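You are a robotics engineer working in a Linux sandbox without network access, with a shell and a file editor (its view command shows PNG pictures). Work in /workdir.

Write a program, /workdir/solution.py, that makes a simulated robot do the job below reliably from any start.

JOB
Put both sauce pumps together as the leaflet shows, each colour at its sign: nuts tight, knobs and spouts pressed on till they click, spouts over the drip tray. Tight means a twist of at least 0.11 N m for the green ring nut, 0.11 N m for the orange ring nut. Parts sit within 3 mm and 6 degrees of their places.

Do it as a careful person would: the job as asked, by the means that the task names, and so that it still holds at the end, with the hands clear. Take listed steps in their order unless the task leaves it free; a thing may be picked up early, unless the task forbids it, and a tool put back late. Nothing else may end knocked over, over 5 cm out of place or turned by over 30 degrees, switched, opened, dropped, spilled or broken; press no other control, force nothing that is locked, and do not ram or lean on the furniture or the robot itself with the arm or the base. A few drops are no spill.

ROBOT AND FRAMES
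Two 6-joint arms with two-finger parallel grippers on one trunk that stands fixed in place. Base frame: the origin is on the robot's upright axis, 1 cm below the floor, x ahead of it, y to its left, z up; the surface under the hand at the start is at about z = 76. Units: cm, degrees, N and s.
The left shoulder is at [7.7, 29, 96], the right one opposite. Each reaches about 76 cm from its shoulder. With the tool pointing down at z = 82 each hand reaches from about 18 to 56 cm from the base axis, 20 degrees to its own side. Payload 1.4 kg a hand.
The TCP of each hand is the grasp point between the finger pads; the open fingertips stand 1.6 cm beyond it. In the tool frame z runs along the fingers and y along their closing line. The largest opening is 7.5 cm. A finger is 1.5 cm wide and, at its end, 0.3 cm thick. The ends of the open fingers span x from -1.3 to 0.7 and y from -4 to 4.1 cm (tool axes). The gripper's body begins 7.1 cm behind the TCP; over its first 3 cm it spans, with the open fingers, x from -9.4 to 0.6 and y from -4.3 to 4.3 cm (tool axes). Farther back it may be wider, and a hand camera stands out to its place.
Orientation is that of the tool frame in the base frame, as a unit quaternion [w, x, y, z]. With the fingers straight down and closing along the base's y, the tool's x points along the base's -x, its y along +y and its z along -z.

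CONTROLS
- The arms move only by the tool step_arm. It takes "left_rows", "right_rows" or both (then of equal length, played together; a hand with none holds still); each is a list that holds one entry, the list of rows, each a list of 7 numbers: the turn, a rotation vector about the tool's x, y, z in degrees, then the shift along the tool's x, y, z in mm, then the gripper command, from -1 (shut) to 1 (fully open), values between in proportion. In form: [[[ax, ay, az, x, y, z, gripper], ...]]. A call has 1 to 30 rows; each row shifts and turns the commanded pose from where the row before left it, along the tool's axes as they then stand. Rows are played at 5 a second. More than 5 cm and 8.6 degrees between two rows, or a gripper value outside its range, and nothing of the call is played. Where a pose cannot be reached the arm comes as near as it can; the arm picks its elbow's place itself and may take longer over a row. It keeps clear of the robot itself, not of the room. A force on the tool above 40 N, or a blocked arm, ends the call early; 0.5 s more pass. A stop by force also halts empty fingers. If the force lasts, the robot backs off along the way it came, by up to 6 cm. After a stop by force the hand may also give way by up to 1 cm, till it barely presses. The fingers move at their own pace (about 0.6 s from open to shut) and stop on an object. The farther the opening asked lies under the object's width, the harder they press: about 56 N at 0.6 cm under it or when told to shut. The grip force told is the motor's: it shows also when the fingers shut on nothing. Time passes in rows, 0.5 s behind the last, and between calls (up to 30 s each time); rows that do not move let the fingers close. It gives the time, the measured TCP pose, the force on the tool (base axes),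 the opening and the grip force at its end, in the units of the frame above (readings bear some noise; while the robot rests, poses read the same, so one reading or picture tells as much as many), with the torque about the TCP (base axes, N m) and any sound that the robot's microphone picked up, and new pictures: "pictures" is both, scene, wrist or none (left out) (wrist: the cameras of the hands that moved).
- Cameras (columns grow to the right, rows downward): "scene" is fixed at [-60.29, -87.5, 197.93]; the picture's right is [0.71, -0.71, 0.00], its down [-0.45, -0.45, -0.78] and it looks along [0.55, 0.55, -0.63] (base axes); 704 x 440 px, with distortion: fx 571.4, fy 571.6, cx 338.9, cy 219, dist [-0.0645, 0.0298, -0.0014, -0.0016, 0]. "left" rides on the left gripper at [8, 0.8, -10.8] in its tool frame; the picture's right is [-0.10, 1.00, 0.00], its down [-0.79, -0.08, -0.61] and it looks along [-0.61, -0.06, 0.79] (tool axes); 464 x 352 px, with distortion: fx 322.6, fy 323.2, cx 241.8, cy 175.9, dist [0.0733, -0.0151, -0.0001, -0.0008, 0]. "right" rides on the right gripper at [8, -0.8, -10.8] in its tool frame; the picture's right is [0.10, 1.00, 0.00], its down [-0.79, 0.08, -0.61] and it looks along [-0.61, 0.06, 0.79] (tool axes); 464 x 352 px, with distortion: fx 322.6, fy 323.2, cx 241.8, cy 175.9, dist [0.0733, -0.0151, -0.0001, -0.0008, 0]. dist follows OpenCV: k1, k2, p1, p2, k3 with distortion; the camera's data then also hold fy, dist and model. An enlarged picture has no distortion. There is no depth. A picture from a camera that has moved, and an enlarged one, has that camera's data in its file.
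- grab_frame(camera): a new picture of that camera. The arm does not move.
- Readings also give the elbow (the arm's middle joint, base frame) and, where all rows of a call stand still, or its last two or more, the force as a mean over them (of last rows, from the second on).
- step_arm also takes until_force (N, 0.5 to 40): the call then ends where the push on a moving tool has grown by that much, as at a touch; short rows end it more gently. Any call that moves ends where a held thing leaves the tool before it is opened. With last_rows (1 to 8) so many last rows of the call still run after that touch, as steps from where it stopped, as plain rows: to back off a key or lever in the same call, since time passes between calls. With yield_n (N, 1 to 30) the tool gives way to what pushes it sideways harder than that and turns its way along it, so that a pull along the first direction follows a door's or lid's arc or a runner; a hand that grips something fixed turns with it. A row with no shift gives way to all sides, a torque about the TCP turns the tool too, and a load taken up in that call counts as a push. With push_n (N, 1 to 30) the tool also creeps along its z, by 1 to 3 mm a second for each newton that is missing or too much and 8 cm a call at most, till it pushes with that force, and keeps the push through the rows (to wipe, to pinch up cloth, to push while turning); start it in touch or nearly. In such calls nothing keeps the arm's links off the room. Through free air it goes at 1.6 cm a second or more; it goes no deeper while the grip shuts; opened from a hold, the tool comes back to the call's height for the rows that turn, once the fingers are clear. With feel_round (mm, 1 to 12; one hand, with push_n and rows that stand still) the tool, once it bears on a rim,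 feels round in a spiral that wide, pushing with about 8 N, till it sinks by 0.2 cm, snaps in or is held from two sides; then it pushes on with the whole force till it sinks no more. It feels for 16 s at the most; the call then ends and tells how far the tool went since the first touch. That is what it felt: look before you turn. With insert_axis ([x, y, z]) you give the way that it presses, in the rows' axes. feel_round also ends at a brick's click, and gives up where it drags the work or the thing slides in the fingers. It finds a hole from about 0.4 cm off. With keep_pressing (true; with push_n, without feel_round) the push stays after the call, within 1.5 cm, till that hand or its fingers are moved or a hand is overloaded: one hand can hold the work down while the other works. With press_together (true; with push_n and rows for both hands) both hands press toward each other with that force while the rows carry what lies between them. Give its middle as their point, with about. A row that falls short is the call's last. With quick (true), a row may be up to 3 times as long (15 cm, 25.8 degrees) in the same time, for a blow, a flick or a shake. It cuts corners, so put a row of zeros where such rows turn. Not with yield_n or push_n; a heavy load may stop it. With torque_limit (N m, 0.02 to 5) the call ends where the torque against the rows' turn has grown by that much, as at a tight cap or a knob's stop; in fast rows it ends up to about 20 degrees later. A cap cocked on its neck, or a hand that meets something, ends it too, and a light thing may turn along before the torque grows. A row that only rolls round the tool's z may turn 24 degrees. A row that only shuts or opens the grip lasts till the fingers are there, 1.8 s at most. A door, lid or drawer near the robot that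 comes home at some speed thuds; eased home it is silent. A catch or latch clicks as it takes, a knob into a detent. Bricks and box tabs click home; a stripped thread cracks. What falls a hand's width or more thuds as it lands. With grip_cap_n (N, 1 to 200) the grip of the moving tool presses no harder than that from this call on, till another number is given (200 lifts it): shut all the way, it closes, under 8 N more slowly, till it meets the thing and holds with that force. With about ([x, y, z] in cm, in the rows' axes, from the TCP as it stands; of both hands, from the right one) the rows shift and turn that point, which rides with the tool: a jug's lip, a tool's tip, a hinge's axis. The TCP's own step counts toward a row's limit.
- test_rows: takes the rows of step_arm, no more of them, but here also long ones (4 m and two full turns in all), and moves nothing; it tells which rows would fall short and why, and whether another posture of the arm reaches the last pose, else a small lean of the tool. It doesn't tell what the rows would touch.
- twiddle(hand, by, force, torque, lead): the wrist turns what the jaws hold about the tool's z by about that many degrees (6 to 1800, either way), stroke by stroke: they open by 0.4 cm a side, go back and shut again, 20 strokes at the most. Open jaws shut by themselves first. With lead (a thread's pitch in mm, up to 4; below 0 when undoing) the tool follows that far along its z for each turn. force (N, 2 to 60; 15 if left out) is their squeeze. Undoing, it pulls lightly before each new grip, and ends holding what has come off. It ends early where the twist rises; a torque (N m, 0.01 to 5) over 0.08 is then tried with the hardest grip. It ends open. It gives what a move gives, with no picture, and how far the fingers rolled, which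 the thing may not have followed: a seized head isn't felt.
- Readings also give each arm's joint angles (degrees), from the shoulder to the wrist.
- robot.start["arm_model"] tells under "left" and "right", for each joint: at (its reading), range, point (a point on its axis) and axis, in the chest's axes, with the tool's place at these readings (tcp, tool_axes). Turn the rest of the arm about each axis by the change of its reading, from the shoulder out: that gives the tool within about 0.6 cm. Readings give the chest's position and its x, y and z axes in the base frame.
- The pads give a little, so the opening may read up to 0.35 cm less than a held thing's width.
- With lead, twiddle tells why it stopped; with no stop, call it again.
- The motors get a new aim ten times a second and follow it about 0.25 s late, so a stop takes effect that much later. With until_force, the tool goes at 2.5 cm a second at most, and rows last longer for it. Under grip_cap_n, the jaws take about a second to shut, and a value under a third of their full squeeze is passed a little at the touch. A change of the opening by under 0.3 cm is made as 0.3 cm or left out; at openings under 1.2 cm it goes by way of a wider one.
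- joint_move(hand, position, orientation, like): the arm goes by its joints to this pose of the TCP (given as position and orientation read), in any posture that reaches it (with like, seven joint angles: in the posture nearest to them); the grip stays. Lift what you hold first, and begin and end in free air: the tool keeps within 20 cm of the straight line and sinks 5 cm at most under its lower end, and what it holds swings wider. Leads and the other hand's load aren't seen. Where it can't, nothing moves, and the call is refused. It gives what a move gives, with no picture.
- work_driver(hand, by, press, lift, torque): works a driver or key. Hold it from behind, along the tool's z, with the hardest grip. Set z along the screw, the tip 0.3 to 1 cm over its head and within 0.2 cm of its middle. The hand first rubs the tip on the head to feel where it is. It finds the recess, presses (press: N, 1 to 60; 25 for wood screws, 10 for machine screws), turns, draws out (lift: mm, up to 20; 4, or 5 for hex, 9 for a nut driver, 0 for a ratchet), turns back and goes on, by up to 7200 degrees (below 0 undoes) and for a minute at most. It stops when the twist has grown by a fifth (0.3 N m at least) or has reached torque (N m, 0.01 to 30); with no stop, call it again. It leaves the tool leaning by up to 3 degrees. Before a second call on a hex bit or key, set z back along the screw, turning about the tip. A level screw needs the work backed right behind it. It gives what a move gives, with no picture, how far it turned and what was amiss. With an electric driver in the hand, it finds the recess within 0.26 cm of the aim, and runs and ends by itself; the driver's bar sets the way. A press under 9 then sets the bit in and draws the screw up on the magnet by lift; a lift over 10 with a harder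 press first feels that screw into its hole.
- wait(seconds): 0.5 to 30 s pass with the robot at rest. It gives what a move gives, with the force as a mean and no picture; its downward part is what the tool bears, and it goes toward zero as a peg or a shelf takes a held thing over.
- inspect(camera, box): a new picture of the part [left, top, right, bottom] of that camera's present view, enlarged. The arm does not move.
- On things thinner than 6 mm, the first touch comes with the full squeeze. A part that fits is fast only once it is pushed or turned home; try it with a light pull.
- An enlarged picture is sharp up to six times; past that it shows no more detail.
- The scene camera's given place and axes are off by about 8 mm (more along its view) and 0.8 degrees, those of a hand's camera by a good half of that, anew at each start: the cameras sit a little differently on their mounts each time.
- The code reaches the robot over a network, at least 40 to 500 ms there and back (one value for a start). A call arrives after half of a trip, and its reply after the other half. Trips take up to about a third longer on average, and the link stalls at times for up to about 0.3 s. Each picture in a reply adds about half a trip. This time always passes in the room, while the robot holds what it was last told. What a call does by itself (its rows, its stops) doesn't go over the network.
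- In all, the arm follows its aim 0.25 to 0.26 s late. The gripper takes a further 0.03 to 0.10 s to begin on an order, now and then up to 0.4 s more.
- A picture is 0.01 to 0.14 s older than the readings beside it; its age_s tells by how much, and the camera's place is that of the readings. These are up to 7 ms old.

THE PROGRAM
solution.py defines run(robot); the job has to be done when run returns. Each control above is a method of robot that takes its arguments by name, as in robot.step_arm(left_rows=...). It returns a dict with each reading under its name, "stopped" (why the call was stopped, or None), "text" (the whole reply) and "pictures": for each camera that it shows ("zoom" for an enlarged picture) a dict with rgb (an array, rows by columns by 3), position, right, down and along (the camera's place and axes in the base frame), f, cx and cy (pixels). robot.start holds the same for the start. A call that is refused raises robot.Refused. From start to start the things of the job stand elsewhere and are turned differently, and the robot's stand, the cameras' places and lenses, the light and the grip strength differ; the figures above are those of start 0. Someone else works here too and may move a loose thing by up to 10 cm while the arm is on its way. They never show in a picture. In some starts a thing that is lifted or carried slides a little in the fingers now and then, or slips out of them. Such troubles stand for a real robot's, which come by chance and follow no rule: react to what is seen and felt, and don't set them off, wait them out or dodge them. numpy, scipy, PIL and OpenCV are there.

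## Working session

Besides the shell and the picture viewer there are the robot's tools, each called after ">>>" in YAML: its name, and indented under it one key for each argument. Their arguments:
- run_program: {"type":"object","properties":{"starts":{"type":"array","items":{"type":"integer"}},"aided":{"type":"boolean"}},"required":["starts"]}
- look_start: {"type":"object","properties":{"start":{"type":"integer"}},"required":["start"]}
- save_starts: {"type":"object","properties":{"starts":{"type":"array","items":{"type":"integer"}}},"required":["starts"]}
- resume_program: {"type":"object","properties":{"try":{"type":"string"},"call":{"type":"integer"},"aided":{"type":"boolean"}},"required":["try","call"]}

Start 0 reads:
time_s: 0.0
left_position: [31.25, 11.53, 98.39]
left_orientation: [0.002, 0.002, 1.0, -0.011]
left_wrist_force: [0.0, 0.2, 0.2]
left_wrist_torque: [0.0, -0.03, 0.0]
left_gripper_width: 7.51
left_finger_force: 0.0
left_joint angles: [31.5, 16.2, 0.0, 85.0, 77.8, 89.1, 31.3]
left_elbow: [13.99, 25.11, 121.39]
right_position: [29.59, -15.6, 98.34]
right_orientation: [0.004, -0.001, 1.0, 0.008]
right_wrist_force: [0.4, 0.4, 0.5]
right_wrist_torque: [0.0, 0.0, 0.01]
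right_gripper_width: 7.51
right_finger_force: 0.0
right_joint angles: [26.9, 8.5, 0.0, 94.6, 76.1, 89.4, 26.9]
right_elbow: [11.3, -27.31, 122.11]
chest position: [0.01, -0.0, 95.99]
chest axes: [[1.0, 0.0003, 0.0], [-0.0003, 1.0, 0.0], [0.0, 0.0, 1.0]]
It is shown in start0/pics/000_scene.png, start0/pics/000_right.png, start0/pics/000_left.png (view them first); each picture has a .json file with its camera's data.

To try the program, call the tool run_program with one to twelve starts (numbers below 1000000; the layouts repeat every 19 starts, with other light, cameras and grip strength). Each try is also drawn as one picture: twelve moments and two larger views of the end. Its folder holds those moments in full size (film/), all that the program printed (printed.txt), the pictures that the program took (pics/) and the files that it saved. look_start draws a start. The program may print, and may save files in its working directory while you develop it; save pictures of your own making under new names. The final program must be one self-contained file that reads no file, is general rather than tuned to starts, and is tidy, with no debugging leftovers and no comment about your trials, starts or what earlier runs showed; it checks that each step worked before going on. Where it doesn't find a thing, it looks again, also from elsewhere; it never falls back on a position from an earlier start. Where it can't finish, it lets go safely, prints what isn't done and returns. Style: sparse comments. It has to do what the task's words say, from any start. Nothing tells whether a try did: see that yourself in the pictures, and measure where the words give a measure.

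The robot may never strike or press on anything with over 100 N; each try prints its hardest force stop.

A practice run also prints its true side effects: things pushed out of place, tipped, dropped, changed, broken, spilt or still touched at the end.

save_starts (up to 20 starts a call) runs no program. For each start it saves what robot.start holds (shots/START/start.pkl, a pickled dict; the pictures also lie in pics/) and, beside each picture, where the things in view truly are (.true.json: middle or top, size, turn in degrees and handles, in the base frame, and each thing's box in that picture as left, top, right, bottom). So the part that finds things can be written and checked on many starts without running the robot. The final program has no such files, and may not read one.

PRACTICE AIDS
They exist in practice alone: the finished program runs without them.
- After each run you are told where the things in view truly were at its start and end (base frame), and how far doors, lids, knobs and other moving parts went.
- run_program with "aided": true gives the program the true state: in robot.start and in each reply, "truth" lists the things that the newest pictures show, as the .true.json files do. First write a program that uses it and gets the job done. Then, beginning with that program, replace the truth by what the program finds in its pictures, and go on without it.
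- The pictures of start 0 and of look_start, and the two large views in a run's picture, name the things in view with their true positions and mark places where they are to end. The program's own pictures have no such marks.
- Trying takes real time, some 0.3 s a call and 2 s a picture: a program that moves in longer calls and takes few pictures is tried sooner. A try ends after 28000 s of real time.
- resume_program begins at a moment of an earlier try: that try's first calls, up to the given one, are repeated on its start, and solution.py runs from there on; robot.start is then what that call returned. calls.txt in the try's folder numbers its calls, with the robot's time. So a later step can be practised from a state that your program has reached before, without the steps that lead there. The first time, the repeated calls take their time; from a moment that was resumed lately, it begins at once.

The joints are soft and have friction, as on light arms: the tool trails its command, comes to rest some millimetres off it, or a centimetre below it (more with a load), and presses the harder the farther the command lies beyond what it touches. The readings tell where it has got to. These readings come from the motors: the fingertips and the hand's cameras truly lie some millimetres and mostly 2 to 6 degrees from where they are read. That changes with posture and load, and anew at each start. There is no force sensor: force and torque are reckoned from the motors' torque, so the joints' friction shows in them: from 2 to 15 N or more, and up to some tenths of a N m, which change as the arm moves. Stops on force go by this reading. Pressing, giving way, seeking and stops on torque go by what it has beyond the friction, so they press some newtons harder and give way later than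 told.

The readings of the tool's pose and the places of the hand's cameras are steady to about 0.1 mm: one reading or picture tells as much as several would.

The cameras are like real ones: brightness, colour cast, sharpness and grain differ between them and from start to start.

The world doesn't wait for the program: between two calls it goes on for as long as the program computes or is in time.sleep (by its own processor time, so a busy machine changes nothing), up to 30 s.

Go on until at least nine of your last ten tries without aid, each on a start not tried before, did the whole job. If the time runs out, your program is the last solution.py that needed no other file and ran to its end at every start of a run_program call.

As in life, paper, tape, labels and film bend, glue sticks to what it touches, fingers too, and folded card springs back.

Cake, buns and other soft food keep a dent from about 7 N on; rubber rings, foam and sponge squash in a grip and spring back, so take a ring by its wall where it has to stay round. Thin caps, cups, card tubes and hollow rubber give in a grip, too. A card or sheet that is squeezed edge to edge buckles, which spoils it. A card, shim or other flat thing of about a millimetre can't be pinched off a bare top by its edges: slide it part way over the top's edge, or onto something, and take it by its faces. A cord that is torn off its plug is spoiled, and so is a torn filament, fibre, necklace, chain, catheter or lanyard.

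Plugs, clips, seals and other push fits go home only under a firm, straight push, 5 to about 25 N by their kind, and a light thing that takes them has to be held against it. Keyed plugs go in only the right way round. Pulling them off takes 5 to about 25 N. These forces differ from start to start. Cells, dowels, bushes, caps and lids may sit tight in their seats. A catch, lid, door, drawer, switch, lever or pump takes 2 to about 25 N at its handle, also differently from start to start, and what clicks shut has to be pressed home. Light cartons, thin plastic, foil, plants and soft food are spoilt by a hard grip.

```bash
cd /workdir && ls -laR . | head -50 && cat start0/pics/*.json; nproc; free -g; python3 -V; pip list 2>/dev/null
```

```text
.:
total 16
drwxr-xr-x  4 agent agent 4096 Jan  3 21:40 .
drwxr-xr-x 22 root  root  4096 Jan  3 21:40 ..
drwxr-xr-x  2 agent agent 4096 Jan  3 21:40 pics
drwxr-xr-x  3 agent agent 4096 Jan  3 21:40 start0

./pics:
total 8
drwxr-xr-x 2 agent agent 4096 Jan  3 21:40 .
drwxr-xr-x 4 agent agent 4096 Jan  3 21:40 ..

./start0:
total 12
drwxr-xr-x 3 agent agent 4096 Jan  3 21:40 .
drwxr-xr-x 4 agent agent 4096 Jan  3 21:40 ..
drwxr-xr-x 2 agent agent 4096 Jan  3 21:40 pics

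./start0/pics:
total 1016
drwxr-xr-x 2 agent agent   4096 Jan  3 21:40 .
drwxr-xr-x 3 agent agent   4096 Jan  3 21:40 ..
-rw-r--r-- 1 agent agent    273 Jan  1  1970 000_left.json
-rw-r--r-- 1 agent agent 239711 Jan  1  1970 000_left.png
-rw-r--r-- 1 agent agent    276 Jan  1  1970 000_right.json
-rw-r--r-- 1 agent agent 244537 Jan  1  1970 000_right.png
-rw-r--r-- 1 agent agent    277 Jan  1  1970 000_scene.json
-rw-r--r-- 1 agent agent 528844 Jan  1  1970 000_scene.png
{"position": [23.33, 12.42, 109.14], "right": [0.1, 0.9947, -0.0232], "down": [0.7836, -0.0644, 0.6179], "along": [0.6132, -0.08, -0.7859], "f": 322.6, "cx": 241.8, "cy": 175.9, "fy": 323.2, "dist": [0.0733, -0.0151, -0.0001, -0.0008, 0], "model": "radial", "age_s": 0.027}{"position": [21.45, -16.55, 109.03], "right": [-0.0993, 0.995, 0.0139], "down": [0.7829, 0.0694, 0.6183], "along": [0.6141, 0.0722, -0.7859], "f": 322.6, "cx": 241.8, "cy": 175.9, "fy": 323.2, "dist": [0.0733, -0.0151, -0.0001, -0.0008, 0], "model": "radial", "age_s": 0.044}{"position": [-60.29, -87.5, 197.93], "right": [0.7081, -0.7061, 0.0], "down": [-0.4453, -0.4465, -0.7761], "along": [0.5481, 0.5496, -0.6306], "f": 571.4, "cx": 338.9, "cy": 219.0, "fy": 571.6, "dist": [-0.0645, 0.0298, -0.0014, -0.0016, 0], "model": "radial", "age_s": 0.036}2
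               total        used        free      shared  buff/cache   available
Mem:               3           0           3           0           0           3
Swap:              0           0           0
Python 3.13.15
```

View /workdir/start0/pics/000_scene.png

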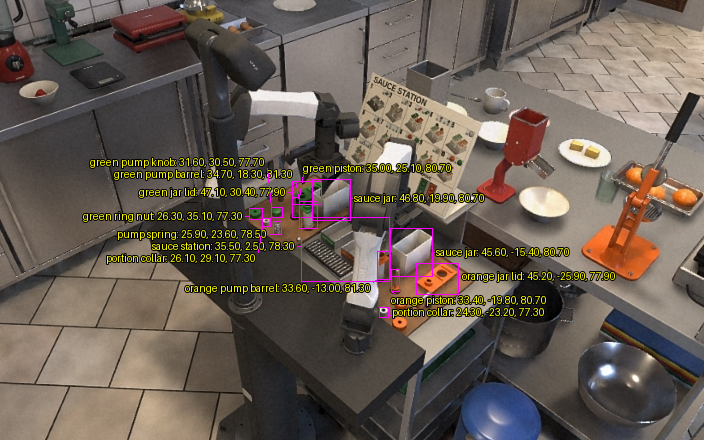

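View /workdir/start0/pics/000_right.png

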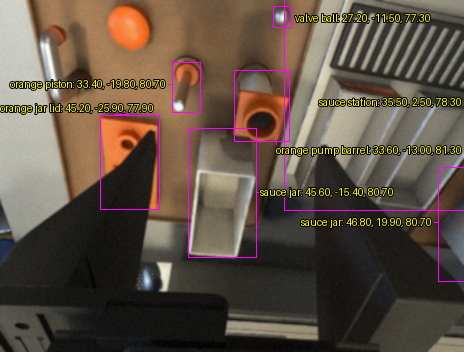

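View /workdir/start0/pics/000_left.png

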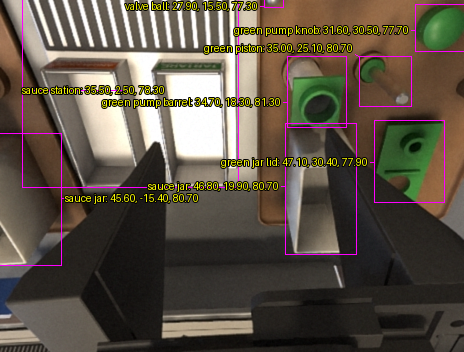

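>>> save_starts:
  starts: [0,1,2,3,4,5,6,7]

```text
shots/0: start.pkl, pics/000_scene.true.json, pics/000_right.true.json, pics/000_left.true.json
shots/1: start.pkl, pics/000_scene.true.json, pics/000_right.true.json, pics/000_left.true.json
shots/2: start.pkl, pics/000_scene.true.json, pics/000_right.true.json, pics/000_left.true.json
shots/3: start.pkl, pics/000_scene.true.json, pics/000_right.true.json, pics/000_left.true.json
shots/4: start.pkl, pics/000_scene.true.json, pics/000_right.true.json, pics/000_left.true.json
shots/5: start.pkl, pics/000_scene.true.json, pics/000_right.true.json, pics/000_left.true.json
shots/6: start.pkl, pics/000_scene.true.json, pics/000_right.true.json, pics/000_left.true.json
shots/7: start.pkl, pics/000_scene.true.json, pics/000_right.true.json, pics/000_left.true.json
```

```bash
cd /workdir && python3 -c "
import numpy, scipy, cv2, PIL
print(numpy.__version__, scipy.__version__, cv2.__version__, PIL.__version__)
"; python3 -c "import matplotlib; print(matplotlib.__version__)"; python3 -c "import torch"; python3 -c "import numba"; which gcc g++ cc; df -h /workdir
```

```text
2.3.5 1.16.1 4.12.0 12.3.0
Filesystem      Size  Used Avail Use% Mounted on
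/dev/vda        252G  1.4G   80G   2% /Traceback (most recent call last):
  File "<string>", line 1, in <module>
    import matplotlib; print(matplotlib.__version__)
    ^^^^^^^^^^^^^^^^^
ModuleNotFoundError: No module named 'matplotlib'
Traceback (most recent call last):
  File "<string>", line 1, in <module>
    import torch
ModuleNotFoundError: No module named 'torch'
Traceback (most recent call last):
  File "<string>", line 1, in <module>
    import numba
ModuleNotFoundError: No module named 'numba'
which: no gcc in (/usr/local/sbin:/usr/local/bin:/usr/sbin:/usr/bin:/sbin:/bin)
which: no g++ in (/usr/local/sbin:/usr/local/bin:/usr/sbin:/usr/bin:/sbin:/bin)
which: no cc in (/usr/local/sbin:/usr/local/bin:/usr/sbin:/usr/bin:/sbin:/bin)
```

```bash
cd /workdir && ls -R shots/0; for f in shots/0/pics/*.true.json; do echo $f; cat $f; echo; done; python3 -c "
import pickle
d=pickle.load(open('shots/0/start.pkl','rb'))
for k,v in d.items():
    if k=='pictures':
        for c,p in v.items():
            print(c,{a:(b if a!='rgb' else b.shape) for a,b in p.items()})
    else: print(k,v)
"
```

```text
shots/0:
pics
start.pkl

shots/0/pics:
000_left.json
000_left.png
000_left.true.json
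000_right.json
000_right.png
000_right.true.json
000_scene.json
000_scene.png
000_scene.true.json
shots/0/pics/000_left.true.json
{"time_s": 0.0, "things": [{"name": "sauce station", "centre": [35.5, 2.5, 78.3], "size": [18.4, 20.2, 4.6], "yaw": -94.0, "tilt": 0, "foot_top_z": [76.0, 80.6], "box": [22, -12, 238, 187]}, {"name": "sauce jar", "centre": [46.8, 19.9, 80.7], "size": [5.6, 12.0, 8.5], "yaw": -92.0, "tilt": 0, "foot_top_z": [76.5, 85.0], "box": [285, 123, 356, 254]}, {"name": "green jar lid", "centre": [47.1, 30.4, 77.9], "size": [5.8, 12.2, 2.8], "yaw": -92.0, "tilt": 0, "foot_top_z": [76.5, 79.3], "box": [374, 120, 444, 202]}, {"name": "green pump barrel", "centre": [34.7, 18.3, 81.3], "size": [4.0, 4.0, 9.7], "yaw": -92.0, "tilt": 0, "foot_top_z": [76.5, 86.2], "box": [287, 56, 346, 127]}, {"name": "valve ball", "centre": [27.9, 15.5, 77.3], "size": [1.6, 1.6, 1.6], "yaw": 8.0, "tilt": 0, "foot_top_z": [76.5, 78.1], "box": [264, -8, 283, 7]}, {"name": "pump spring", "centre": [25.9, 23.6, 78.5], "size": [2.2, 2.2, 4.0], "yaw": -92.0, "tilt": 0, "foot_top_z": [76.5, 80.5]}, {"name": "green piston", "centre": [35.0, 25.1, 80.7], "size": [2.2, 2.2, 8.5], "yaw": -92.0, "tilt": 0, "foot_top_z": [76.5, 85.0], "box": [359, 56, 411, 106]}, {"name": "portion collar", "centre": [26.1, 29.1, 77.3], "size": [2.2, 2.2, 1.6], "yaw": -92.0, "tilt": 0, "foot_top_z": [76.5, 78.1]}, {"name": "sauce jar", "centre": [45.6, -15.4, 80.7], "size": [5.6, 12.0, 8.5], "yaw": -92.0, "tilt": 0, "foot_top_z": [76.5, 85.0], "box": [-2, 133, 61, 265]}, {"name": "orange jar lid", "centre": [45.2, -25.9, 77.9], "size": [5.8, 12.2, 2.8], "yaw": -92.0, "tilt": 0, "foot_top_z": [76.5, 79.3]}, {"name": "orange pump barrel", "centre": [33.6, -13.0, 81.3], "size": [4.0, 4.0, 9.7], "yaw": -92.0, "tilt":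 0, "foot_top_z": [76.5, 86.2]}, {"name": "valve ball", "centre": [27.2, -11.5, 77.3], "size": [1.6, 1.6, 1.6], "yaw": 23.0, "tilt": 0, "foot_top_z": [76.5, 78.1]}, {"name": "orange piston", "centre": [33.4, -19.8, 80.7], "size": [2.2, 2.2, 8.5], "yaw": -92.0, "tilt": 0, "foot_top_z": [76.5, 85.0]}, {"name": "portion collar", "centre": [24.3, -23.2, 77.3], "size": [2.2, 2.2, 1.6], "yaw": -92.0, "tilt": 0, "foot_top_z": [76.5, 78.1]}, {"name": "green ring nut", "centre": [26.3, 35.1, 77.3], "size": [4.0, 4.0, 1.7], "yaw": -92.0, "tilt": 0, "foot_top_z": [76.5, 78.2]}, {"name": "green pump knob", "centre": [31.6, 30.5, 77.7], "size": [3.4, 3.4, 2.4], "yaw": -92.0, "tilt": 0, "foot_top_z": [76.5, 78.9], "box": [415, 4, 467, 51]}]}
shots/0/pics/000_right.true.json
{"time_s": 0.0, "things": [{"name": "sauce station", "centre": [35.5, 2.5, 78.3], "size": [18.4, 20.2, 4.6], "yaw": -94.0, "tilt": 0, "foot_top_z": [76.0, 80.6], "box": [284, -11, 488, 210]}, {"name": "sauce jar", "centre": [46.8, 19.9, 80.7], "size": [5.6, 12.0, 8.5], "yaw": -92.0, "tilt": 0, "foot_top_z": [76.5, 85.0], "box": [438, 167, 485, 281]}, {"name": "green jar lid", "centre": [47.1, 30.4, 77.9], "size": [5.8, 12.2, 2.8], "yaw": -92.0, "tilt": 0, "foot_top_z": [76.5, 79.3]}, {"name": "green pump barrel", "centre": [34.7, 18.3, 81.3], "size": [4.0, 4.0, 9.7], "yaw": -92.0, "tilt": 0, "foot_top_z": [76.5, 86.2]}, {"name": "valve ball", "centre": [27.9, 15.5, 77.3], "size": [1.6, 1.6, 1.6], "yaw": 8.0, "tilt": 0, "foot_top_z": [76.5, 78.1]}, {"name": "pump spring", "centre": [25.9, 23.6, 78.5], "size": [2.2, 2.2, 4.0], "yaw": -92.0, "tilt": 0, "foot_top_z": [76.5, 80.5]}, {"name": "green piston", "centre": [35.0, 25.1, 80.7], "size": [2.2, 2.2, 8.5], "yaw": -92.0, "tilt": 0, "foot_top_z": [76.5, 85.0]}, {"name":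 "portion collar", "centre": [26.1, 29.1, 77.3], "size": [2.2, 2.2, 1.6], "yaw": -92.0, "tilt": 0, "foot_top_z": [76.5, 78.1]}, {"name": "sauce jar", "centre": [45.6, -15.4, 80.7], "size": [5.6, 12.0, 8.5], "yaw": -92.0, "tilt": 0, "foot_top_z": [76.5, 85.0], "box": [188, 128, 256, 257]}, {"name": "orange jar lid", "centre": [45.2, -25.9, 77.9], "size": [5.8, 12.2, 2.8], "yaw": -92.0, "tilt": 0, "foot_top_z": [76.5, 79.3], "box": [100, 115, 159, 209]}, {"name": "orange pump barrel", "centre": [33.6, -13.0, 81.3], "size": [4.0, 4.0, 9.7], "yaw": -92.0, "tilt": 0, "foot_top_z": [76.5, 86.2], "box": [234, 70, 289, 141]}, {"name": "valve ball", "centre": [27.2, -11.5, 77.3], "size": [1.6, 1.6, 1.6], "yaw": 23.0, "tilt": 0, "foot_top_z": [76.5, 78.1], "box": [273, 6, 291, 27]}, {"name": "orange piston", "centre": [33.4, -19.8, 80.7], "size": [2.2, 2.2, 8.5], "yaw": -92.0, "tilt": 0, "foot_top_z": [76.5, 85.0], "box": [172, 62, 200, 112]}, {"name": "portion collar", "centre": [24.3, -23.2, 77.3], "size": [2.2, 2.2, 1.6], "yaw": -92.0, "tilt": 0, "foot_top_z": [76.5, 78.1]}, {"name": "green ring nut", "centre": [26.3, 35.1, 77.3], "size": [4.0, 4.0, 1.7], "yaw": -92.0, "tilt": 0, "foot_top_z": [76.5, 78.2]}, {"name": "green pump knob", "centre": [31.6, 30.5, 77.7], "size": [3.4, 3.4, 2.4], "yaw": -92.0, "tilt": 0, "foot_top_z": [76.5, 78.9]}]}
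shots/0/pics/000_scene.true.json
{"time_s": 0.0, "things": [{"name": "sauce station", "centre": [35.5, 2.5, 78.3], "size": [18.4, 20.2, 4.6], "yaw": -94.0, "tilt": 0, "foot_top_z": [76.0, 80.6], "box": [301, 217, 389, 281]}, {"name": "sauce jar", "centre": [46.8, 19.9, 80.7], "size": [5.6, 12.0, 8.5], "yaw": -92.0, "tilt": 0, "foot_top_z": [76.5, 85.0], "box": [312, 179, 350, 220]}, {"name": "green jar lid", "centre": [47.1, 30.4, 77.9], "size": [5.8, 12.2, 2.8], "yaw": -92.0, "tilt": 0, "foot_top_z": [76.5, 79.3], "box": [292, 181, 321, 204]}, {"name": "green pump barrel", "centre": [34.7, 18.3, 81.3], "size": [4.0, 4.0, 9.7], "yaw": -92.0, "tilt": 0, "foot_top_z": [76.5, 86.2], "box": [299, 201, 317, 228]}, {"name": "valve ball", "centre": [27.9, 15.5, 77.3], "size": [1.6, 1.6, 1.6], "yaw": 8.0, "tilt": 0, "foot_top_z": [76.5, 78.1]}, {"name": "pump spring", "centre": [25.9, 23.6, 78.5], "size": [2.2, 2.2, 4.0], "yaw": -92.0, "tilt": 0, "foot_top_z": [76.5, 80.5], "box": [273, 221, 281, 234]}, {"name": "green piston", "centre": [35.0, 25.1, 80.7], "size": [2.2, 2.2, 8.5], "yaw": -92.0, "tilt": 0, "foot_top_z": [76.5, 85.0], "box": [292, 197, 299, 217]}, {"name": "portion collar", "centre": [26.1, 29.1, 77.3], "size": [2.2, 2.2, 1.6], "yaw": -92.0, "tilt": 0, "foot_top_z": [76.5, 78.1], "box": [262, 218, 270, 226]}, {"name": "sauce jar", "centre": [45.6, -15.4, 80.7], "size": [5.6, 12.0, 8.5], "yaw": -92.0, "tilt": 0, "foot_top_z": [76.5, 85.0], "box": [390, 228, 432, 276]}, {"name": "orange jar lid", "centre": [45.2, -25.9, 77.9], "size": [5.8, 12.2, 2.8], "yaw": -92.0, "tilt": 0, "foot_top_z": [76.5, 79.3], "box": [416, 263, 458, 294]}, {"name": "orange pump barrel", "centre": [33.6, -13.0, 81.3], "size": [4.0, 4.0, 9.7], "yaw": -92.0, "tilt": 0, "foot_top_z": [76.5,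 86.2], "box": [377, 251, 390, 279]}, {"name": "valve ball", "centre": [27.2, -11.5, 77.3], "size": [1.6, 1.6, 1.6], "yaw": 23.0, "tilt": 0, "foot_top_z": [76.5, 78.1]}, {"name": "orange piston", "centre": [33.4, -19.8, 80.7], "size": [2.2, 2.2, 8.5], "yaw": -92.0, "tilt": 0, "foot_top_z": [76.5, 85.0], "box": [391, 269, 399, 291]}, {"name": "portion collar", "centre": [24.3, -23.2, 77.3], "size": [2.2, 2.2, 1.6], "yaw": -92.0, "tilt": 0, "foot_top_z": [76.5, 78.1], "box": [379, 307, 388, 317]}, {"name": "green ring nut", "centre": [26.3, 35.1, 77.3], "size": [4.0, 4.0, 1.7], "yaw": -92.0, "tilt": 0, "foot_top_z": [76.5, 78.2], "box": [249, 208, 262, 219]}, {"name": "green pump knob", "centre": [31.6, 30.5, 77.7], "size": [3.4, 3.4, 2.4], "yaw": -92.0, "tilt": 0, "foot_top_z": [76.5, 78.9], "box": [271, 207, 282, 217]}]}
stopped None
text time_s: 0.0
left_position: [31.25, 11.53, 98.39]
left_orientation: [0.002, 0.002, 1.0, -0.011]
left_wrist_force: [0.0, 0.2, 0.2]
left_wrist_torque: [0.0, -0.03, 0.0]
left_gripper_width: 7.51
left_finger_force: 0.0
left_joint angles: [31.5, 16.2, 0.0, 85.0, 77.8, 89.1, 31.3]
left_elbow: [13.99, 25.11, 121.39]
right_position: [29.59, -15.6, 98.34]
right_orientation: [0.004, -0.001, 1.0, 0.008]
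right_wrist_force: [0.4, 0.4, 0.5]
right_wrist_torque: [0.0, 0.0, 0.01]
right_gripper_width: 7.51
right_finger_force: 0.0
right_joint angles: [26.9, 8.5, 0.0, 94.6, 76.1, 89.4, 26.9]
right_elbow: [11.3, -27.31, 122.11]
chest position: [0.01, -0.0, 95.99]
chest axes: [[1.0, 0.0003, 0.0], [-0.0003, 1.0, 0.0], [0.0, 0.0, 1.0]]
time_s 0.0
left_position [31.25, 11.53, 98.39]
left_orientation [0.002, 0.002, 1.0, -0.011]
left_wrist_force [0.0, 0.2, 0.2]
left_wrist_torque [0.0, -0.03, 0.0]
left_gripper_width 7.51
left_finger_force 0.0
left_joint angles [31.5, 16.2, 0.0, 85.0, 77.8, 89.1, 31.3]
left_elbow [13.99, 25.11, 121.39]
right_position [29.59, -15.6, 98.34]
right_orientation [0.004, -0.001, 1.0, 0.008]
right_wrist_force [0.4, 0.4, 0.5]
right_wrist_torque [0.0, 0.0, 0.01]
right_gripper_width 7.51
right_finger_force 0.0
right_joint angles [26.9, 8.5, 0.0, 94.6, 76.1, 89.4, 26.9]
right_elbow [11.3, -27.31, 122.11]
chest position [0.01, -0.0, 95.99]
chest axes [[1.0, 0.0003, 0.0], [-0.0003, 1.0, 0.0], [0.0, 0.0, 1.0]]
scene {'position': array([-60.29, -87.5 , 197.93]), 'right': array([ 0.7081, -0.7061,  0.    ]), 'down': array([-0.4453, -0.4465, -0.7761]), 'along': array([ 0.5481,  0.5496, -0.6306]), 'f': 571.4, 'cx': 338.9, 'cy': 219.0, 'fy': 571.6, 'dist': array([-0.0645,  0.0298, -0.0014, -0.0016,  0.    ]), 'model': 'radial', 'age_s': 0.036, 'rgb': (440, 704, 3)}
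right {'position': array([ 21.45, -16.55, 109.03]), 'right': array([-0.0993,  0.995 ,  0.0139]), 'down': array([0.7829, 0.0694, 0.6183]), 'along': array([ 0.6141,  0.0722, -0.7859]), 'f': 322.6, 'cx': 241.8, 'cy': 175.9, 'fy': 323.2, 'dist': array([ 0.0733, -0.0151, -0.0001, -0.0008,  0.    ]), 'model': 'radial', 'age_s': 0.044, 'rgb': (352, 464, 3)}
left {'position': array([ 23.33,  12.42, 109.14]), 'right': array([ 0.1   ,  0.9947, -0.0232]), 'down': array([ 0.7836, -0.0644,  0.6179]), 'along': array([ 0.6132, -0.08  , -0.7859]), 'f': 322.6, 'cx': 241.8, 'cy': 175.9, 'fy': 323.2, 'dist': array([ 0.0733, -0.0151, -0.0001, -0.0008,  0.    ]), 'model': 'radial', 'age_s': 0.027, 'rgb': (352, 464, 3)}
arm_model {'left': {'at': [31.52, 16.2, 0.0, 85.02, 77.83, 89.09, 31.33], 'range': [[-148.0, 173.0], [-88.0, 118.0], [0.0, 0.0], [2.0, 175.0], [-88.0, 88.0], [2.0, 178.0], [-118.0, 118.0]], 'point': [[6.0, 30.0, -4.09], [7.7, 28.95, 0.0], [7.7, 28.95, 0.0], [13.98, 25.1, 25.35], [35.46, 11.93, 26.47], [38.94, 9.8, 19.13], [35.59, 11.79, 15.54]], 'axis': [[0.0, 0.0, -1.0], [0.5228, 0.8525, 0.0], [0.0, 0.0, 0.0], [0.5228, 0.8525, 0.0], [0.5228, 0.8525, 0.0], [0.8524, -0.5227, 0.0165], [-0.0058, 0.0222, 0.9997]], 'slides': [False, False, False, False, False, False, False], 'tcp': [31.27, 11.51, 2.42], 'tool_axes': [[-1.0, 0.0034, -0.0058], [0.0036, 0.9997, -0.0222], [0.0058, -0.0222, -0.9997]]}, 'right': {'at': [26.91, 8.52, 0.0, 94.61, 76.07, 89.36, 26.87], 'range': [[-148.0, 173.0], [-88.0, 118.0], [0.0, 0.0], [2.0, 175.0], [-88.0, 88.0], [2.0, 178.0], [-118.0, 118.0]], 'point': [[6.0, -30.0, -4.09], [7.78, -29.09, 0.0], [7.78, -29.09, 0.0], [11.27, -27.32, 26.11], [33.76, -15.91, 26.38], [37.38, -14.07, 19.04], [33.88, -15.81, 15.45]], 'axis': [[0.0, 0.0, 1.0], [-0.4526, 0.8917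, 0.0], [0.0, 0.0, 0.0], [-0.4526, 0.8917, 0.0], [-0.4526, 0.8917, 0.0], [-0.8916, -0.4526, -0.0138], [0.0072, 0.0161, -0.9998]], 'slides': [False, False, False, False, False, False, False], 'tcp': [29.57, -15.6, 2.32], 'tool_axes': [[-1.0, -0.0007, -0.0073], [-0.0008, 0.9999, 0.0161], [0.0072, 0.0161, -0.9998]]}}
```

```bash
cd /workdir && python3 -c "
from PIL import Image
ims=[Image.open(f'shots/{i}/pics/000_scene.png') for i in range(6)]
W,H=ims[0].size
m=Image.new('RGB',(W*2,H*3))
for i,im in enumerate(ims): m.paste(im,((i%2)*W,(i//2)*H))
m.save('/tmp/m.png')
"
python3 - <<'E'
import json,glob
for s in range(8):
    T={}
    for f in glob.glob(f'/workdir/shots/{s}/pics/*.true.json'):
        for t in json.load(open(f))['things']:
            T[(t['name'],tuple(t['centre']))]=t
    print('---',s)
    for k in sorted(T, key=lambda k:(k[1][1]>0,k[0])):
        t=T[k]; print(t['name'],t['centre'],t['size'],t['yaw'],t['tilt'],{a:b for a,b in t.items() if a not in('name','centre','size','yaw','tilt','box','foot_top_z')})
E
```

```text
--- 0
orange jar lid [45.2, -25.9, 77.9] [5.8, 12.2, 2.8] -92.0 0 {}
orange piston [33.4, -19.8, 80.7] [2.2, 2.2, 8.5] -92.0 0 {}
orange pump barrel [33.6, -13.0, 81.3] [4.0, 4.0, 9.7] -92.0 0 {}
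portion collar [24.3, -23.2, 77.3] [2.2, 2.2, 1.6] -92.0 0 {}
sauce jar [45.6, -15.4, 80.7] [5.6, 12.0, 8.5] -92.0 0 {}
valve ball [27.2, -11.5, 77.3] [1.6, 1.6, 1.6] 23.0 0 {}
green jar lid [47.1, 30.4, 77.9] [5.8, 12.2, 2.8] -92.0 0 {}
green piston [35.0, 25.1, 80.7] [2.2, 2.2, 8.5] -92.0 0 {}
green pump barrel [34.7, 18.3, 81.3] [4.0, 4.0, 9.7] -92.0 0 {}
green pump knob [31.6, 30.5, 77.7] [3.4, 3.4, 2.4] -92.0 0 {}
green ring nut [26.3, 35.1, 77.3] [4.0, 4.0, 1.7] -92.0 0 {}
portion collar [26.1, 29.1, 77.3] [2.2, 2.2, 1.6] -92.0 0 {}
pump spring [25.9, 23.6, 78.5] [2.2, 2.2, 4.0] -92.0 0 {}
sauce jar [46.8, 19.9, 80.7] [5.6, 12.0, 8.5] -92.0 0 {}
sauce station [35.5, 2.5, 78.3] [18.4, 20.2, 4.6] -94.0 0 {}
valve ball [27.9, 15.5, 77.3] [1.6, 1.6, 1.6] 8.0 0 {}
--- 1
orange jar lid [53.2, -25.4, 76.7] [5.8, 12.2, 2.8] -94.0 0 {}
orange piston [41.6, -19.0, 79.5] [2.2, 2.2, 8.5] -94.0 0 {}
orange pump barrel [42.0, -12.2, 80.1] [4.0, 4.0, 9.7] -94.0 0 {}
portion collar [32.3, -22.1, 76.1] [2.2, 2.2, 1.6] -94.0 0 {}
pump spring [32.7, -16.6, 77.3] [2.2, 2.2, 4.0] -94.0 0 {}
sauce jar [53.8, -14.9, 79.5] [5.6, 12.0, 8.5] -94.0 0 {}
valve ball [36.6, -10.7, 76.1] [1.6, 1.6, 1.6] -99.0 0 {}
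green jar lid [55.6, 31.0, 76.7] [5.8, 12.2, 2.8] -92.0 0 {}
green piston [43.4, 25.8, 79.5] [2.2, 2.2, 8.5] -92.0 0 {}
green pump barrel [43.1, 19.0, 80.1] [4.0, 4.0, 9.7] -92.0 0 {}
green ring nut [34.8, 35.9, 76.1] [4.0, 4.0, 1.7] -92.0 0 {}
portion collar [34.6, 29.9, 76.1] [2.2, 2.2, 1.6] -92.0 0 {}
pump spring [34.3, 24.4, 77.3] [2.2, 2.2, 4.0] -92.0 0 {}
sauce jar [55.2, 20.5, 79.5] [5.6, 12.0, 8.5] -92.0 0 {}
sauce station [45.5, 3.3, 77.1] [18.4, 20.2, 4.6] -94.0 0 {}
valve ball [32.3, 3.0, 75.6] [1.6, 1.6, 1.6] -157.0 0 {}
--- 2
orange jar lid [61.8, -25.3, 76.7] [5.8, 12.2, 2.8] -83.0 0 {}
orange piston [49.3, -21.1, 79.6] [2.2, 2.2, 8.5] -83.0 0 {}
orange pump barrel [44.7, -12.5, 80.2] [4.0, 4.0, 9.7] -95.0 0 {}
portion collar [40.8, -25.8, 76.1] [2.2, 2.2, 1.6] -83.0 0 {}
pump spring [40.1, -20.4, 77.3] [2.2, 2.2, 4.0] -83.0 0 {}
sauce jar [60.6, -14.9, 79.6] [5.6, 12.0, 8.5] -83.0 0 {}
valve ball [39.4, -14.9, 76.1] [1.6, 1.6, 1.6] -83.0 0 {}
green jar lid [53.4, 30.2, 76.7] [5.8, 12.2, 2.8] -83.0 0 {}
green piston [42.2, 23.1, 79.6] [2.2, 2.2, 8.5] -83.0 0 {}
green pump barrel [38.3, 14.7, 80.2] [4.0, 4.0, 9.7] -146.0 0 {}
green ring nut [32.1, 31.6, 76.2] [4.0, 4.0, 1.7] -83.0 0 {}
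portion collar [32.8, 25.7, 76.1] [2.2, 2.2, 1.6] -83.0 0 {}
pump spring [33.5, 20.2, 77.3] [2.2, 2.2, 4.0] -83.0 0 {}
sauce jar [54.7, 19.8, 79.6] [5.6, 12.0, 8.5] -83.0 0 {}
sauce station [47.4, 1.0, 77.1] [18.4, 20.2, 4.6] -83.0 0 {}
valve ball [34.3, 4.9, 75.6] [1.6, 1.6, 1.6] 138.0 0 {}
--- 3
orange jar lid [46.5, -10.2, 77.0] [5.8, 12.2, 2.8] -85.0 0 {}
orange piston [34.0, -5.6, 79.8] [2.2, 2.2, 8.5] -85.0 0 {}
portion collar [25.4, -10.1, 76.4] [2.2, 2.2, 1.6] -85.0 0 {}
pump spring [24.9, -4.7, 77.6] [2.2, 2.2, 4.0] -85.0 0 {}
valve ball [26.1, -1.0, 76.4] [1.6, 1.6, 1.6] 118.0 0 {}
green jar lid [41.3, 46.0, 77.0] [5.8, 12.2, 2.8] -85.0 0 {}
green piston [29.9, 39.2, 79.8] [2.2, 2.2, 8.5] -85.0 0 {}
green pump barrel [22.0, 17.9, 79.9] [4.0, 4.0, 9.7] 86.0 0 {}
green pump knob [25.9, 44.0, 76.8] [3.4, 3.4, 2.4] -85.0 0 {}
green ring nut [20.0, 48.0, 76.4] [4.0, 4.0, 1.7] -85.0 0 {}
orange pump barrel [33.4, 1.1, 80.4] [4.0, 4.0, 9.7] -85.0 0 {}
portion collar [20.6, 42.0, 76.4] [2.2, 2.2, 1.6] -85.0 0 {}
pump spring [21.1, 36.6, 77.6] [2.2, 2.2, 4.0] -85.0 0 {}
sauce jar [42.3, 35.5, 79.8] [5.6, 12.0, 8.5] -85.0 0 {}
sauce jar [45.5, 0.3, 79.8] [5.6, 12.0, 8.5] -85.0 0 {}
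sauce station [38.2, 17.4, 77.4] [18.4, 20.2, 4.6] -88.0 0 {}
--- 4
orange jar lid [62.2, -12.3, 76.5] [5.8, 12.2, 2.8] -86.0 0 {}
orange piston [49.9, -7.4, 79.4] [2.2, 2.2, 8.5] -86.0 0 {}
orange pump barrel [49.4, -0.6, 80.0] [4.0, 4.0, 9.7] -86.0 0 {}
portion collar [41.1, -11.6, 75.9] [2.2, 2.2, 1.6] -86.0 0 {}
pump spring [40.8, -6.1, 77.1] [2.2, 2.2, 4.0] -86.0 0 {}
sauce jar [61.6, -1.8, 79.4] [5.6, 12.0, 8.5] -86.0 0 {}
green jar lid [58.7, 44.0, 76.5] [5.8, 12.2, 2.8] -86.0 0 {}
green piston [47.1, 37.5, 79.4] [2.2, 2.2, 8.5] -86.0 0 {}
green pump barrel [47.5, 30.7, 80.0] [4.0, 4.0, 9.7] -86.0 0 {}
green ring nut [37.5, 46.7, 76.0] [4.0, 4.0, 1.7] -86.0 0 {}
portion collar [37.9, 40.7, 75.9] [2.2, 2.2, 1.6] -86.0 0 {}
pump spring [38.2, 35.2, 77.1] [2.2, 2.2, 4.0] -86.0 0 {}
sauce jar [59.4, 33.5, 79.4] [5.6, 12.0, 8.5] -86.0 0 {}
sauce station [51.0, 15.2, 76.9] [18.4, 20.2, 4.6] -86.0 0 {}
valve ball [39.3, 27.9, 75.9] [1.6, 1.6, 1.6] 171.0 0 {}
valve ball [37.7, 17.3, 75.4] [1.6, 1.6, 1.6] 80.0 0 {}
--- 5
orange jar lid [62.1, -30.9, 76.2] [5.8, 12.2, 2.8] -95.0 0 {}
orange piston [50.7, -24.1, 79.0] [2.2, 2.2, 8.5] -95.0 0 {}
orange pump barrel [51.3, -17.4, 79.6] [4.0, 4.0, 9.7] -95.0 0 {}
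portion collar [41.4, -27.0, 75.6] [2.2, 2.2, 1.6] -95.0 0 {}
pump spring [41.9, -21.5, 76.8] [2.2, 2.2, 4.0] -95.0 0 {}
sauce jar [63.1, -20.5, 79.0] [5.6, 12.0, 8.5] -95.0 0 {}
sauce station [55.3, -2.0, 76.6] [18.4, 20.2, 4.6] -95.0 0 {}
valve ball [42.4, -16.0, 75.6] [1.6, 1.6, 1.6] -95.0 0 {}
green jar lid [66.5, 25.3, 76.2] [5.8, 12.2, 2.8] -96.0 0 {}
green piston [53.9, 21.0, 79.0] [2.2, 2.2, 8.5] -96.0 0 {}
green pump barrel [47.1, 13.3, 79.6] [4.0, 4.0, 9.7] 31.0 0 {}
green ring nut [46.0, 31.6, 75.6] [4.0, 4.0, 1.7] -96.0 0 {}
portion collar [45.4, 25.6, 75.6] [2.2, 2.2, 1.6] -96.0 0 {}
pump spring [44.8, 20.1, 76.8] [2.2, 2.2, 4.0] -96.0 0 {}
sauce jar [65.3, 14.9, 79.0] [5.6, 12.0, 8.5] -96.0 0 {}
valve ball [59.9, 10.3, 75.6] [1.6, 1.6, 1.6] 86.0 0 {}
--- 6
orange jar lid [53.4, -35.2, 77.2] [5.8, 12.2, 2.8] -97.0 0 {}
orange piston [42.2, -28.1, 80.1] [2.2, 2.2, 8.5] -97.0 0 {}
orange pump barrel [43.0, -21.3, 80.7] [4.0, 4.0, 9.7] -97.0 0 {}
portion collar [32.8, -30.7, 76.6] [2.2, 2.2, 1.6] -97.0 0 {}
pump spring [33.4, -25.2, 77.8] [2.2, 2.2, 4.0] -97.0 0 {}
sauce jar [54.7, -24.7, 80.1] [5.6, 12.0, 8.5] -97.0 0 {}
sauce station [47.3, -6.0, 77.6] [18.4, 20.2, 4.6] -97.0 0 {}
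valve ball [35.0, -3.1, 76.1] [1.6, 1.6, 1.6] 137.0 0 {}
valve ball [37.0, -21.8, 76.6] [1.6, 1.6, 1.6] -66.0 0 {}
green jar lid [60.1, 20.8, 77.2] [5.8, 12.2, 2.8] -97.0 0 {}
green piston [47.5, 16.6, 80.1] [2.2, 2.2, 8.5] -97.0 0 {}
green pump barrel [46.7, 9.8, 80.7] [4.0, 4.0, 9.7] -97.0 0 {}
green ring nut [39.7, 27.3, 76.7] [4.0, 4.0, 1.7] -97.0 0 {}
portion collar [39.0, 21.3, 76.6] [2.2, 2.2, 1.6] -97.0 0 {}
pump spring [38.3, 15.9, 77.8] [2.2, 2.2, 4.0] -97.0 0 {}
sauce jar [58.8, 10.4, 80.1] [5.6, 12.0, 8.5] -97.0 0 {}
--- 7
orange jar lid [57.9, -33.7, 76.0] [5.8, 12.2, 2.8] -98.0 0 {}
orange piston [46.7, -26.5, 78.9] [2.2, 2.2, 8.5] -98.0 0 {}
orange pump barrel [44.1, -17.9, 79.5] [4.0, 4.0, 9.7] 13.0 0 {}
portion collar [37.3, -28.9, 75.4] [2.2, 2.2, 1.6] -98.0 0 {}
pump spring [38.1, -23.5, 76.6] [2.2, 2.2, 4.0] -98.0 0 {}
sauce jar [60.6, -20.8, 78.9] [5.6, 12.0, 8.5] 81.0 0 {}
sauce station [50.7, -3.2, 76.4] [18.4, 20.2, 4.6] -94.0 0 {}
valve ball [37.6, -5.7, 74.9] [1.6, 1.6, 1.6] -75.0 0 {}
valve ball [38.8, -18.0, 75.4] [1.6, 1.6, 1.6] -98.0 0 {}
green jar lid [65.5, 24.0, 76.0] [5.8, 12.2, 2.8] -97.0 0 {}
green piston [52.9, 19.8, 78.9] [2.2, 2.2, 8.5] -97.0 0 {}
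green pump barrel [52.0, 13.1, 79.5] [4.0, 4.0, 9.7] -97.0 0 {}
green ring nut [45.1, 30.5, 75.5] [4.0, 4.0, 1.7] -97.0 0 {}
portion collar [44.4, 24.6, 75.4] [2.2, 2.2, 1.6] -97.0 0 {}
pump spring [43.7, 19.1, 76.6] [2.2, 2.2, 4.0] -97.0 0 {}
sauce jar [64.2, 13.6, 78.9] [5.6, 12.0, 8.5] -97.0 0 {}
```

View /tmp/m.png

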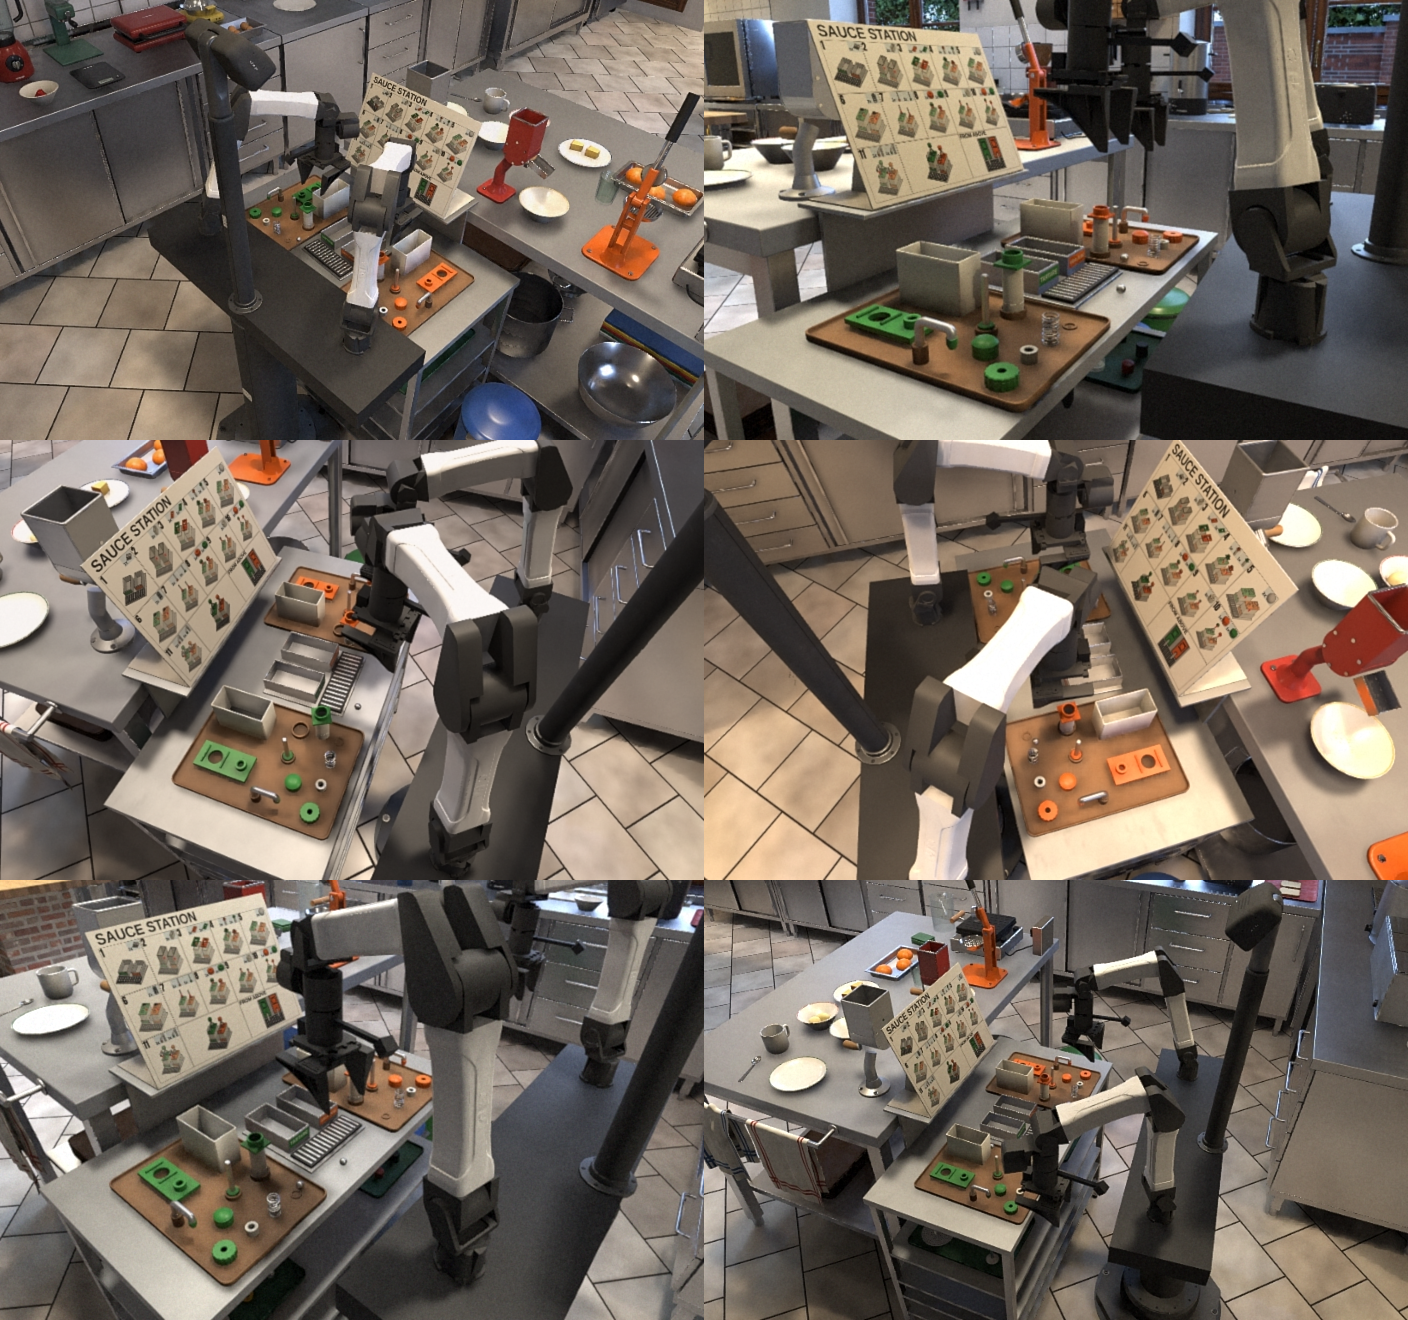

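```bash
cd /workdir && cat > solution.py <<'E'
import numpy as np
from PIL import Image
def run(robot):
    print(robot.start.keys())
    print([a for a in dir(robot) if not a.startswith('_')])
    print(robot.start.get('truth'))
    boxes={'a':[100,15,215,100],'b':[190,25,305,100],'c':[120,80,235,150],'d':[200,75,315,145],'e':[140,130,255,210],'f':[215,115,325,190],
     'g':[130,230,290,350],'h':[260,235,380,350],'i':[190,300,370,400],'j':[280,220,430,310],'k':[310,190,480,270]}
    for k,b in boxes.items():
        r=robot.inspect(camera='scene',box=b)
        p=r['pictures']['zoom']
        print(k,p['rgb'].shape,{a:v for a,v in p.items() if a!='rgb'},r.keys())
        Image.fromarray(p['rgb']).save(f'z_{k}.png')
    print(r['text'])
E
```

```text
(no output)
```

>>> run_program:
  starts: [1]
  aided: true

```text
start 1: the program ran to its end; ended at 3 s after 11 calls; force stops 0; side effects: none; picture: runs/002_start1/film.png
truly, at the start (base frame, cm): sauce station middle [45.5, 3.3, 77.1], turned -94.0 degrees; sauce jar middle [55.2, 20.5, 79.5], turned -92.0 degrees; green jar lid middle [55.6, 31.0, 76.7], turned -92.0 degrees; green pump barrel middle [43.1, 19.0, 80.1], turned -92.0 degrees; valve ball middle [32.3, 3.0, 75.6], turned -157.0 degrees; pump spring middle [34.3, 24.4, 77.3], turned -92.0 degrees; green piston middle [43.4, 25.8, 79.5], turned -92.0 degrees; portion collar middle [34.6, 29.9, 76.1], turned -92.0 degrees; sauce jar middle [53.8, -14.9, 79.5], turned -94.0 degrees; orange jar lid middle [53.2, -25.4, 76.7], turned -94.0 degrees; orange pump barrel middle [42.0, -12.2, 80.1], turned -94.0 degrees; valve ball middle [36.6, -10.7, 76.1], turned -99.0 degrees; pump spring middle [32.7, -16.6, 77.3], turned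 -94.0 degrees; orange piston middle [41.6, -19.0, 79.5], turned -94.0 degrees; portion collar middle [32.3, -22.1, 76.1], turned -94.0 degrees; green ring nut middle [34.8, 35.9, 76.1], turned -92.0 degrees
truly, at the end (base frame, cm): sauce station middle [45.5, 3.3, 77.1], turned -94.0 degrees; sauce jar middle [55.2, 20.5, 79.5], turned -92.0 degrees; green jar lid middle [55.6, 31.0, 76.7], turned -92.0 degrees; green pump barrel middle [43.1, 19.0, 80.1], turned -92.0 degrees; valve ball middle [32.3, 3.0, 75.6], turned -157.0 degrees; pump spring middle [34.3, 24.4, 77.3], turned -92.0 degrees; green piston middle [43.4, 25.8, 79.5], turned -92.0 degrees; portion collar middle [34.6, 29.9, 76.1], turned -92.0 degrees; sauce jar middle [53.8, -14.9, 79.5], turned -94.0 degrees; orange jar lid middle [53.2, -25.4, 76.7], turned -94.0 degrees; orange pump barrel middle [42.0, -12.2, 80.1], turned -94.0 degrees; valve ball middle [36.6, -10.7, 76.1], turned -99.0 degrees; pump spring middle [32.7, -16.6, 77.3], turned -94.0 degrees; orange piston middle [41.6, -19.0, 79.5], turned -94.0 degrees; portion collar middle [32.3, -22.1, 76.1], turned -94.0 degrees; green ring nut middle [34.8, 35.9, 76.1], turned -92.0 degrees
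04, 3) {'position': array([  4.68,  84.14, 110.44]), 'right': array([-0.8877, -0.4603,  0.    ]), 'down': array([-0.1185,  0.2285, -0.9663]), 'along': array([ 0.4448, -0.8578, -0.2574]), 'f': 3079.0, 'cx': 1130.5, 'cy': 490.5, 'age_s': 0.097} dict_keys(['stopped', 'text', '5.48 times; it has an f, cx and cy of its own', 'truth', 'pictures'])
f (442, 704, 3) {'position': array([  4.68,  84.14, 110.44]), 'right': array([-0.8877, -0.4603,  0.    ]), 'down': array([-0.1185,  0.2285, -0.9663]), 'along': array([ 0.4448, -0.8578, -0.2574]), 'f': 3295.3, 'cx': 757.1, 'cy': 611.4, 'age_s': 0.07} dict_keys(['stopped', 'text', '5.86 times; it has an f, cx and cy of its own', 'truth', 'pictures'])
g (442, 704, 3) {'position': array([  4.68,  84.14, 110.44]), 'right': array([-0.8877, -0.4603,  0.    ]), 'down': array([-0.1185,  0.2285, -0.9663]), 'along': array([ 0.4448, -0.8578, -0.2574]), 'f': 2041.6, 'cx': 824.1, 'cy': -40.1, 'age_s': 0.099} dict_keys(['stopped', 'text', '3.63 times; it has an f, cx and cy of its own', 'truth', 'pictures'])
h (442, 704, 3) {'position': array([  4.68,  84.14, 110.44]), 'right': array([-0.8877, -0.4603,  0.    ]), 'down': array([-0.1185,  0.2285, -0.9663]), 'along': array([ 0.4448, -0.8578, -0.2574]), 'f': 2144.2, 'cx': 424.1, 'cy': -61.0, 'age_s': 0.102} dict_keys(['stopped', 'text', '3.82 times; it has an f, cx and cy of its own', 'truth', 'pictures'])
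i (442, 704, 3) {'position': array([  4.68,  84.14, 110.44]), 'right': array([-0.8877, -0.4603,  0.    ]), 'down': array([-0.1185,  0.2285, -0.9663]), 'along': array([ 0.4448, -0.8578, -0.2574]), 'f': 2176.6, 'cx': 582.2, 'cy': -291.1, 'age_s': 0.085} dict_keys(['stopped', 'text', '3.87 times; it has an f, cx and cy of its own', 'truth', 'pictures'])
j (442, 704, 3) {'position': array([  4.68,  84.14, 110.44]), 'right': array([-0.8877, -0.4603,  0.    ]), 'down': array([-0.1185,  0.2285, -0.9663]), 'along': array([ 0.4448, -0.8578, -0.2574]), 'f': 2628.2, 'cx': 275.8, 'cy': 4.5, 'age_s': 0.051} dict_keys(['stopped', 'text', '4.68 times; it has an f, cx and cy of its own', 'truth', 'pictures'])
k (442, 704, 3) {'position': array([  4.68,  84.14, 110.44]), 'right': array([-0.8877, -0.4603,  0.    ]), 'down': array([-0.1185,  0.2285, -0.9663]), 'along': array([ 0.4448, -0.8578, -0.2574]), 'f': 2315.8, 'cx': 118.9, 'cy': 174.8, 'age_s': 0.054} dict_keys(['stopped', 'text', '4.12 times; it has an f, cx and cy of its own', 'truth', 'pictures'])
4.12 times; it has an f, cx and cy of its own
```

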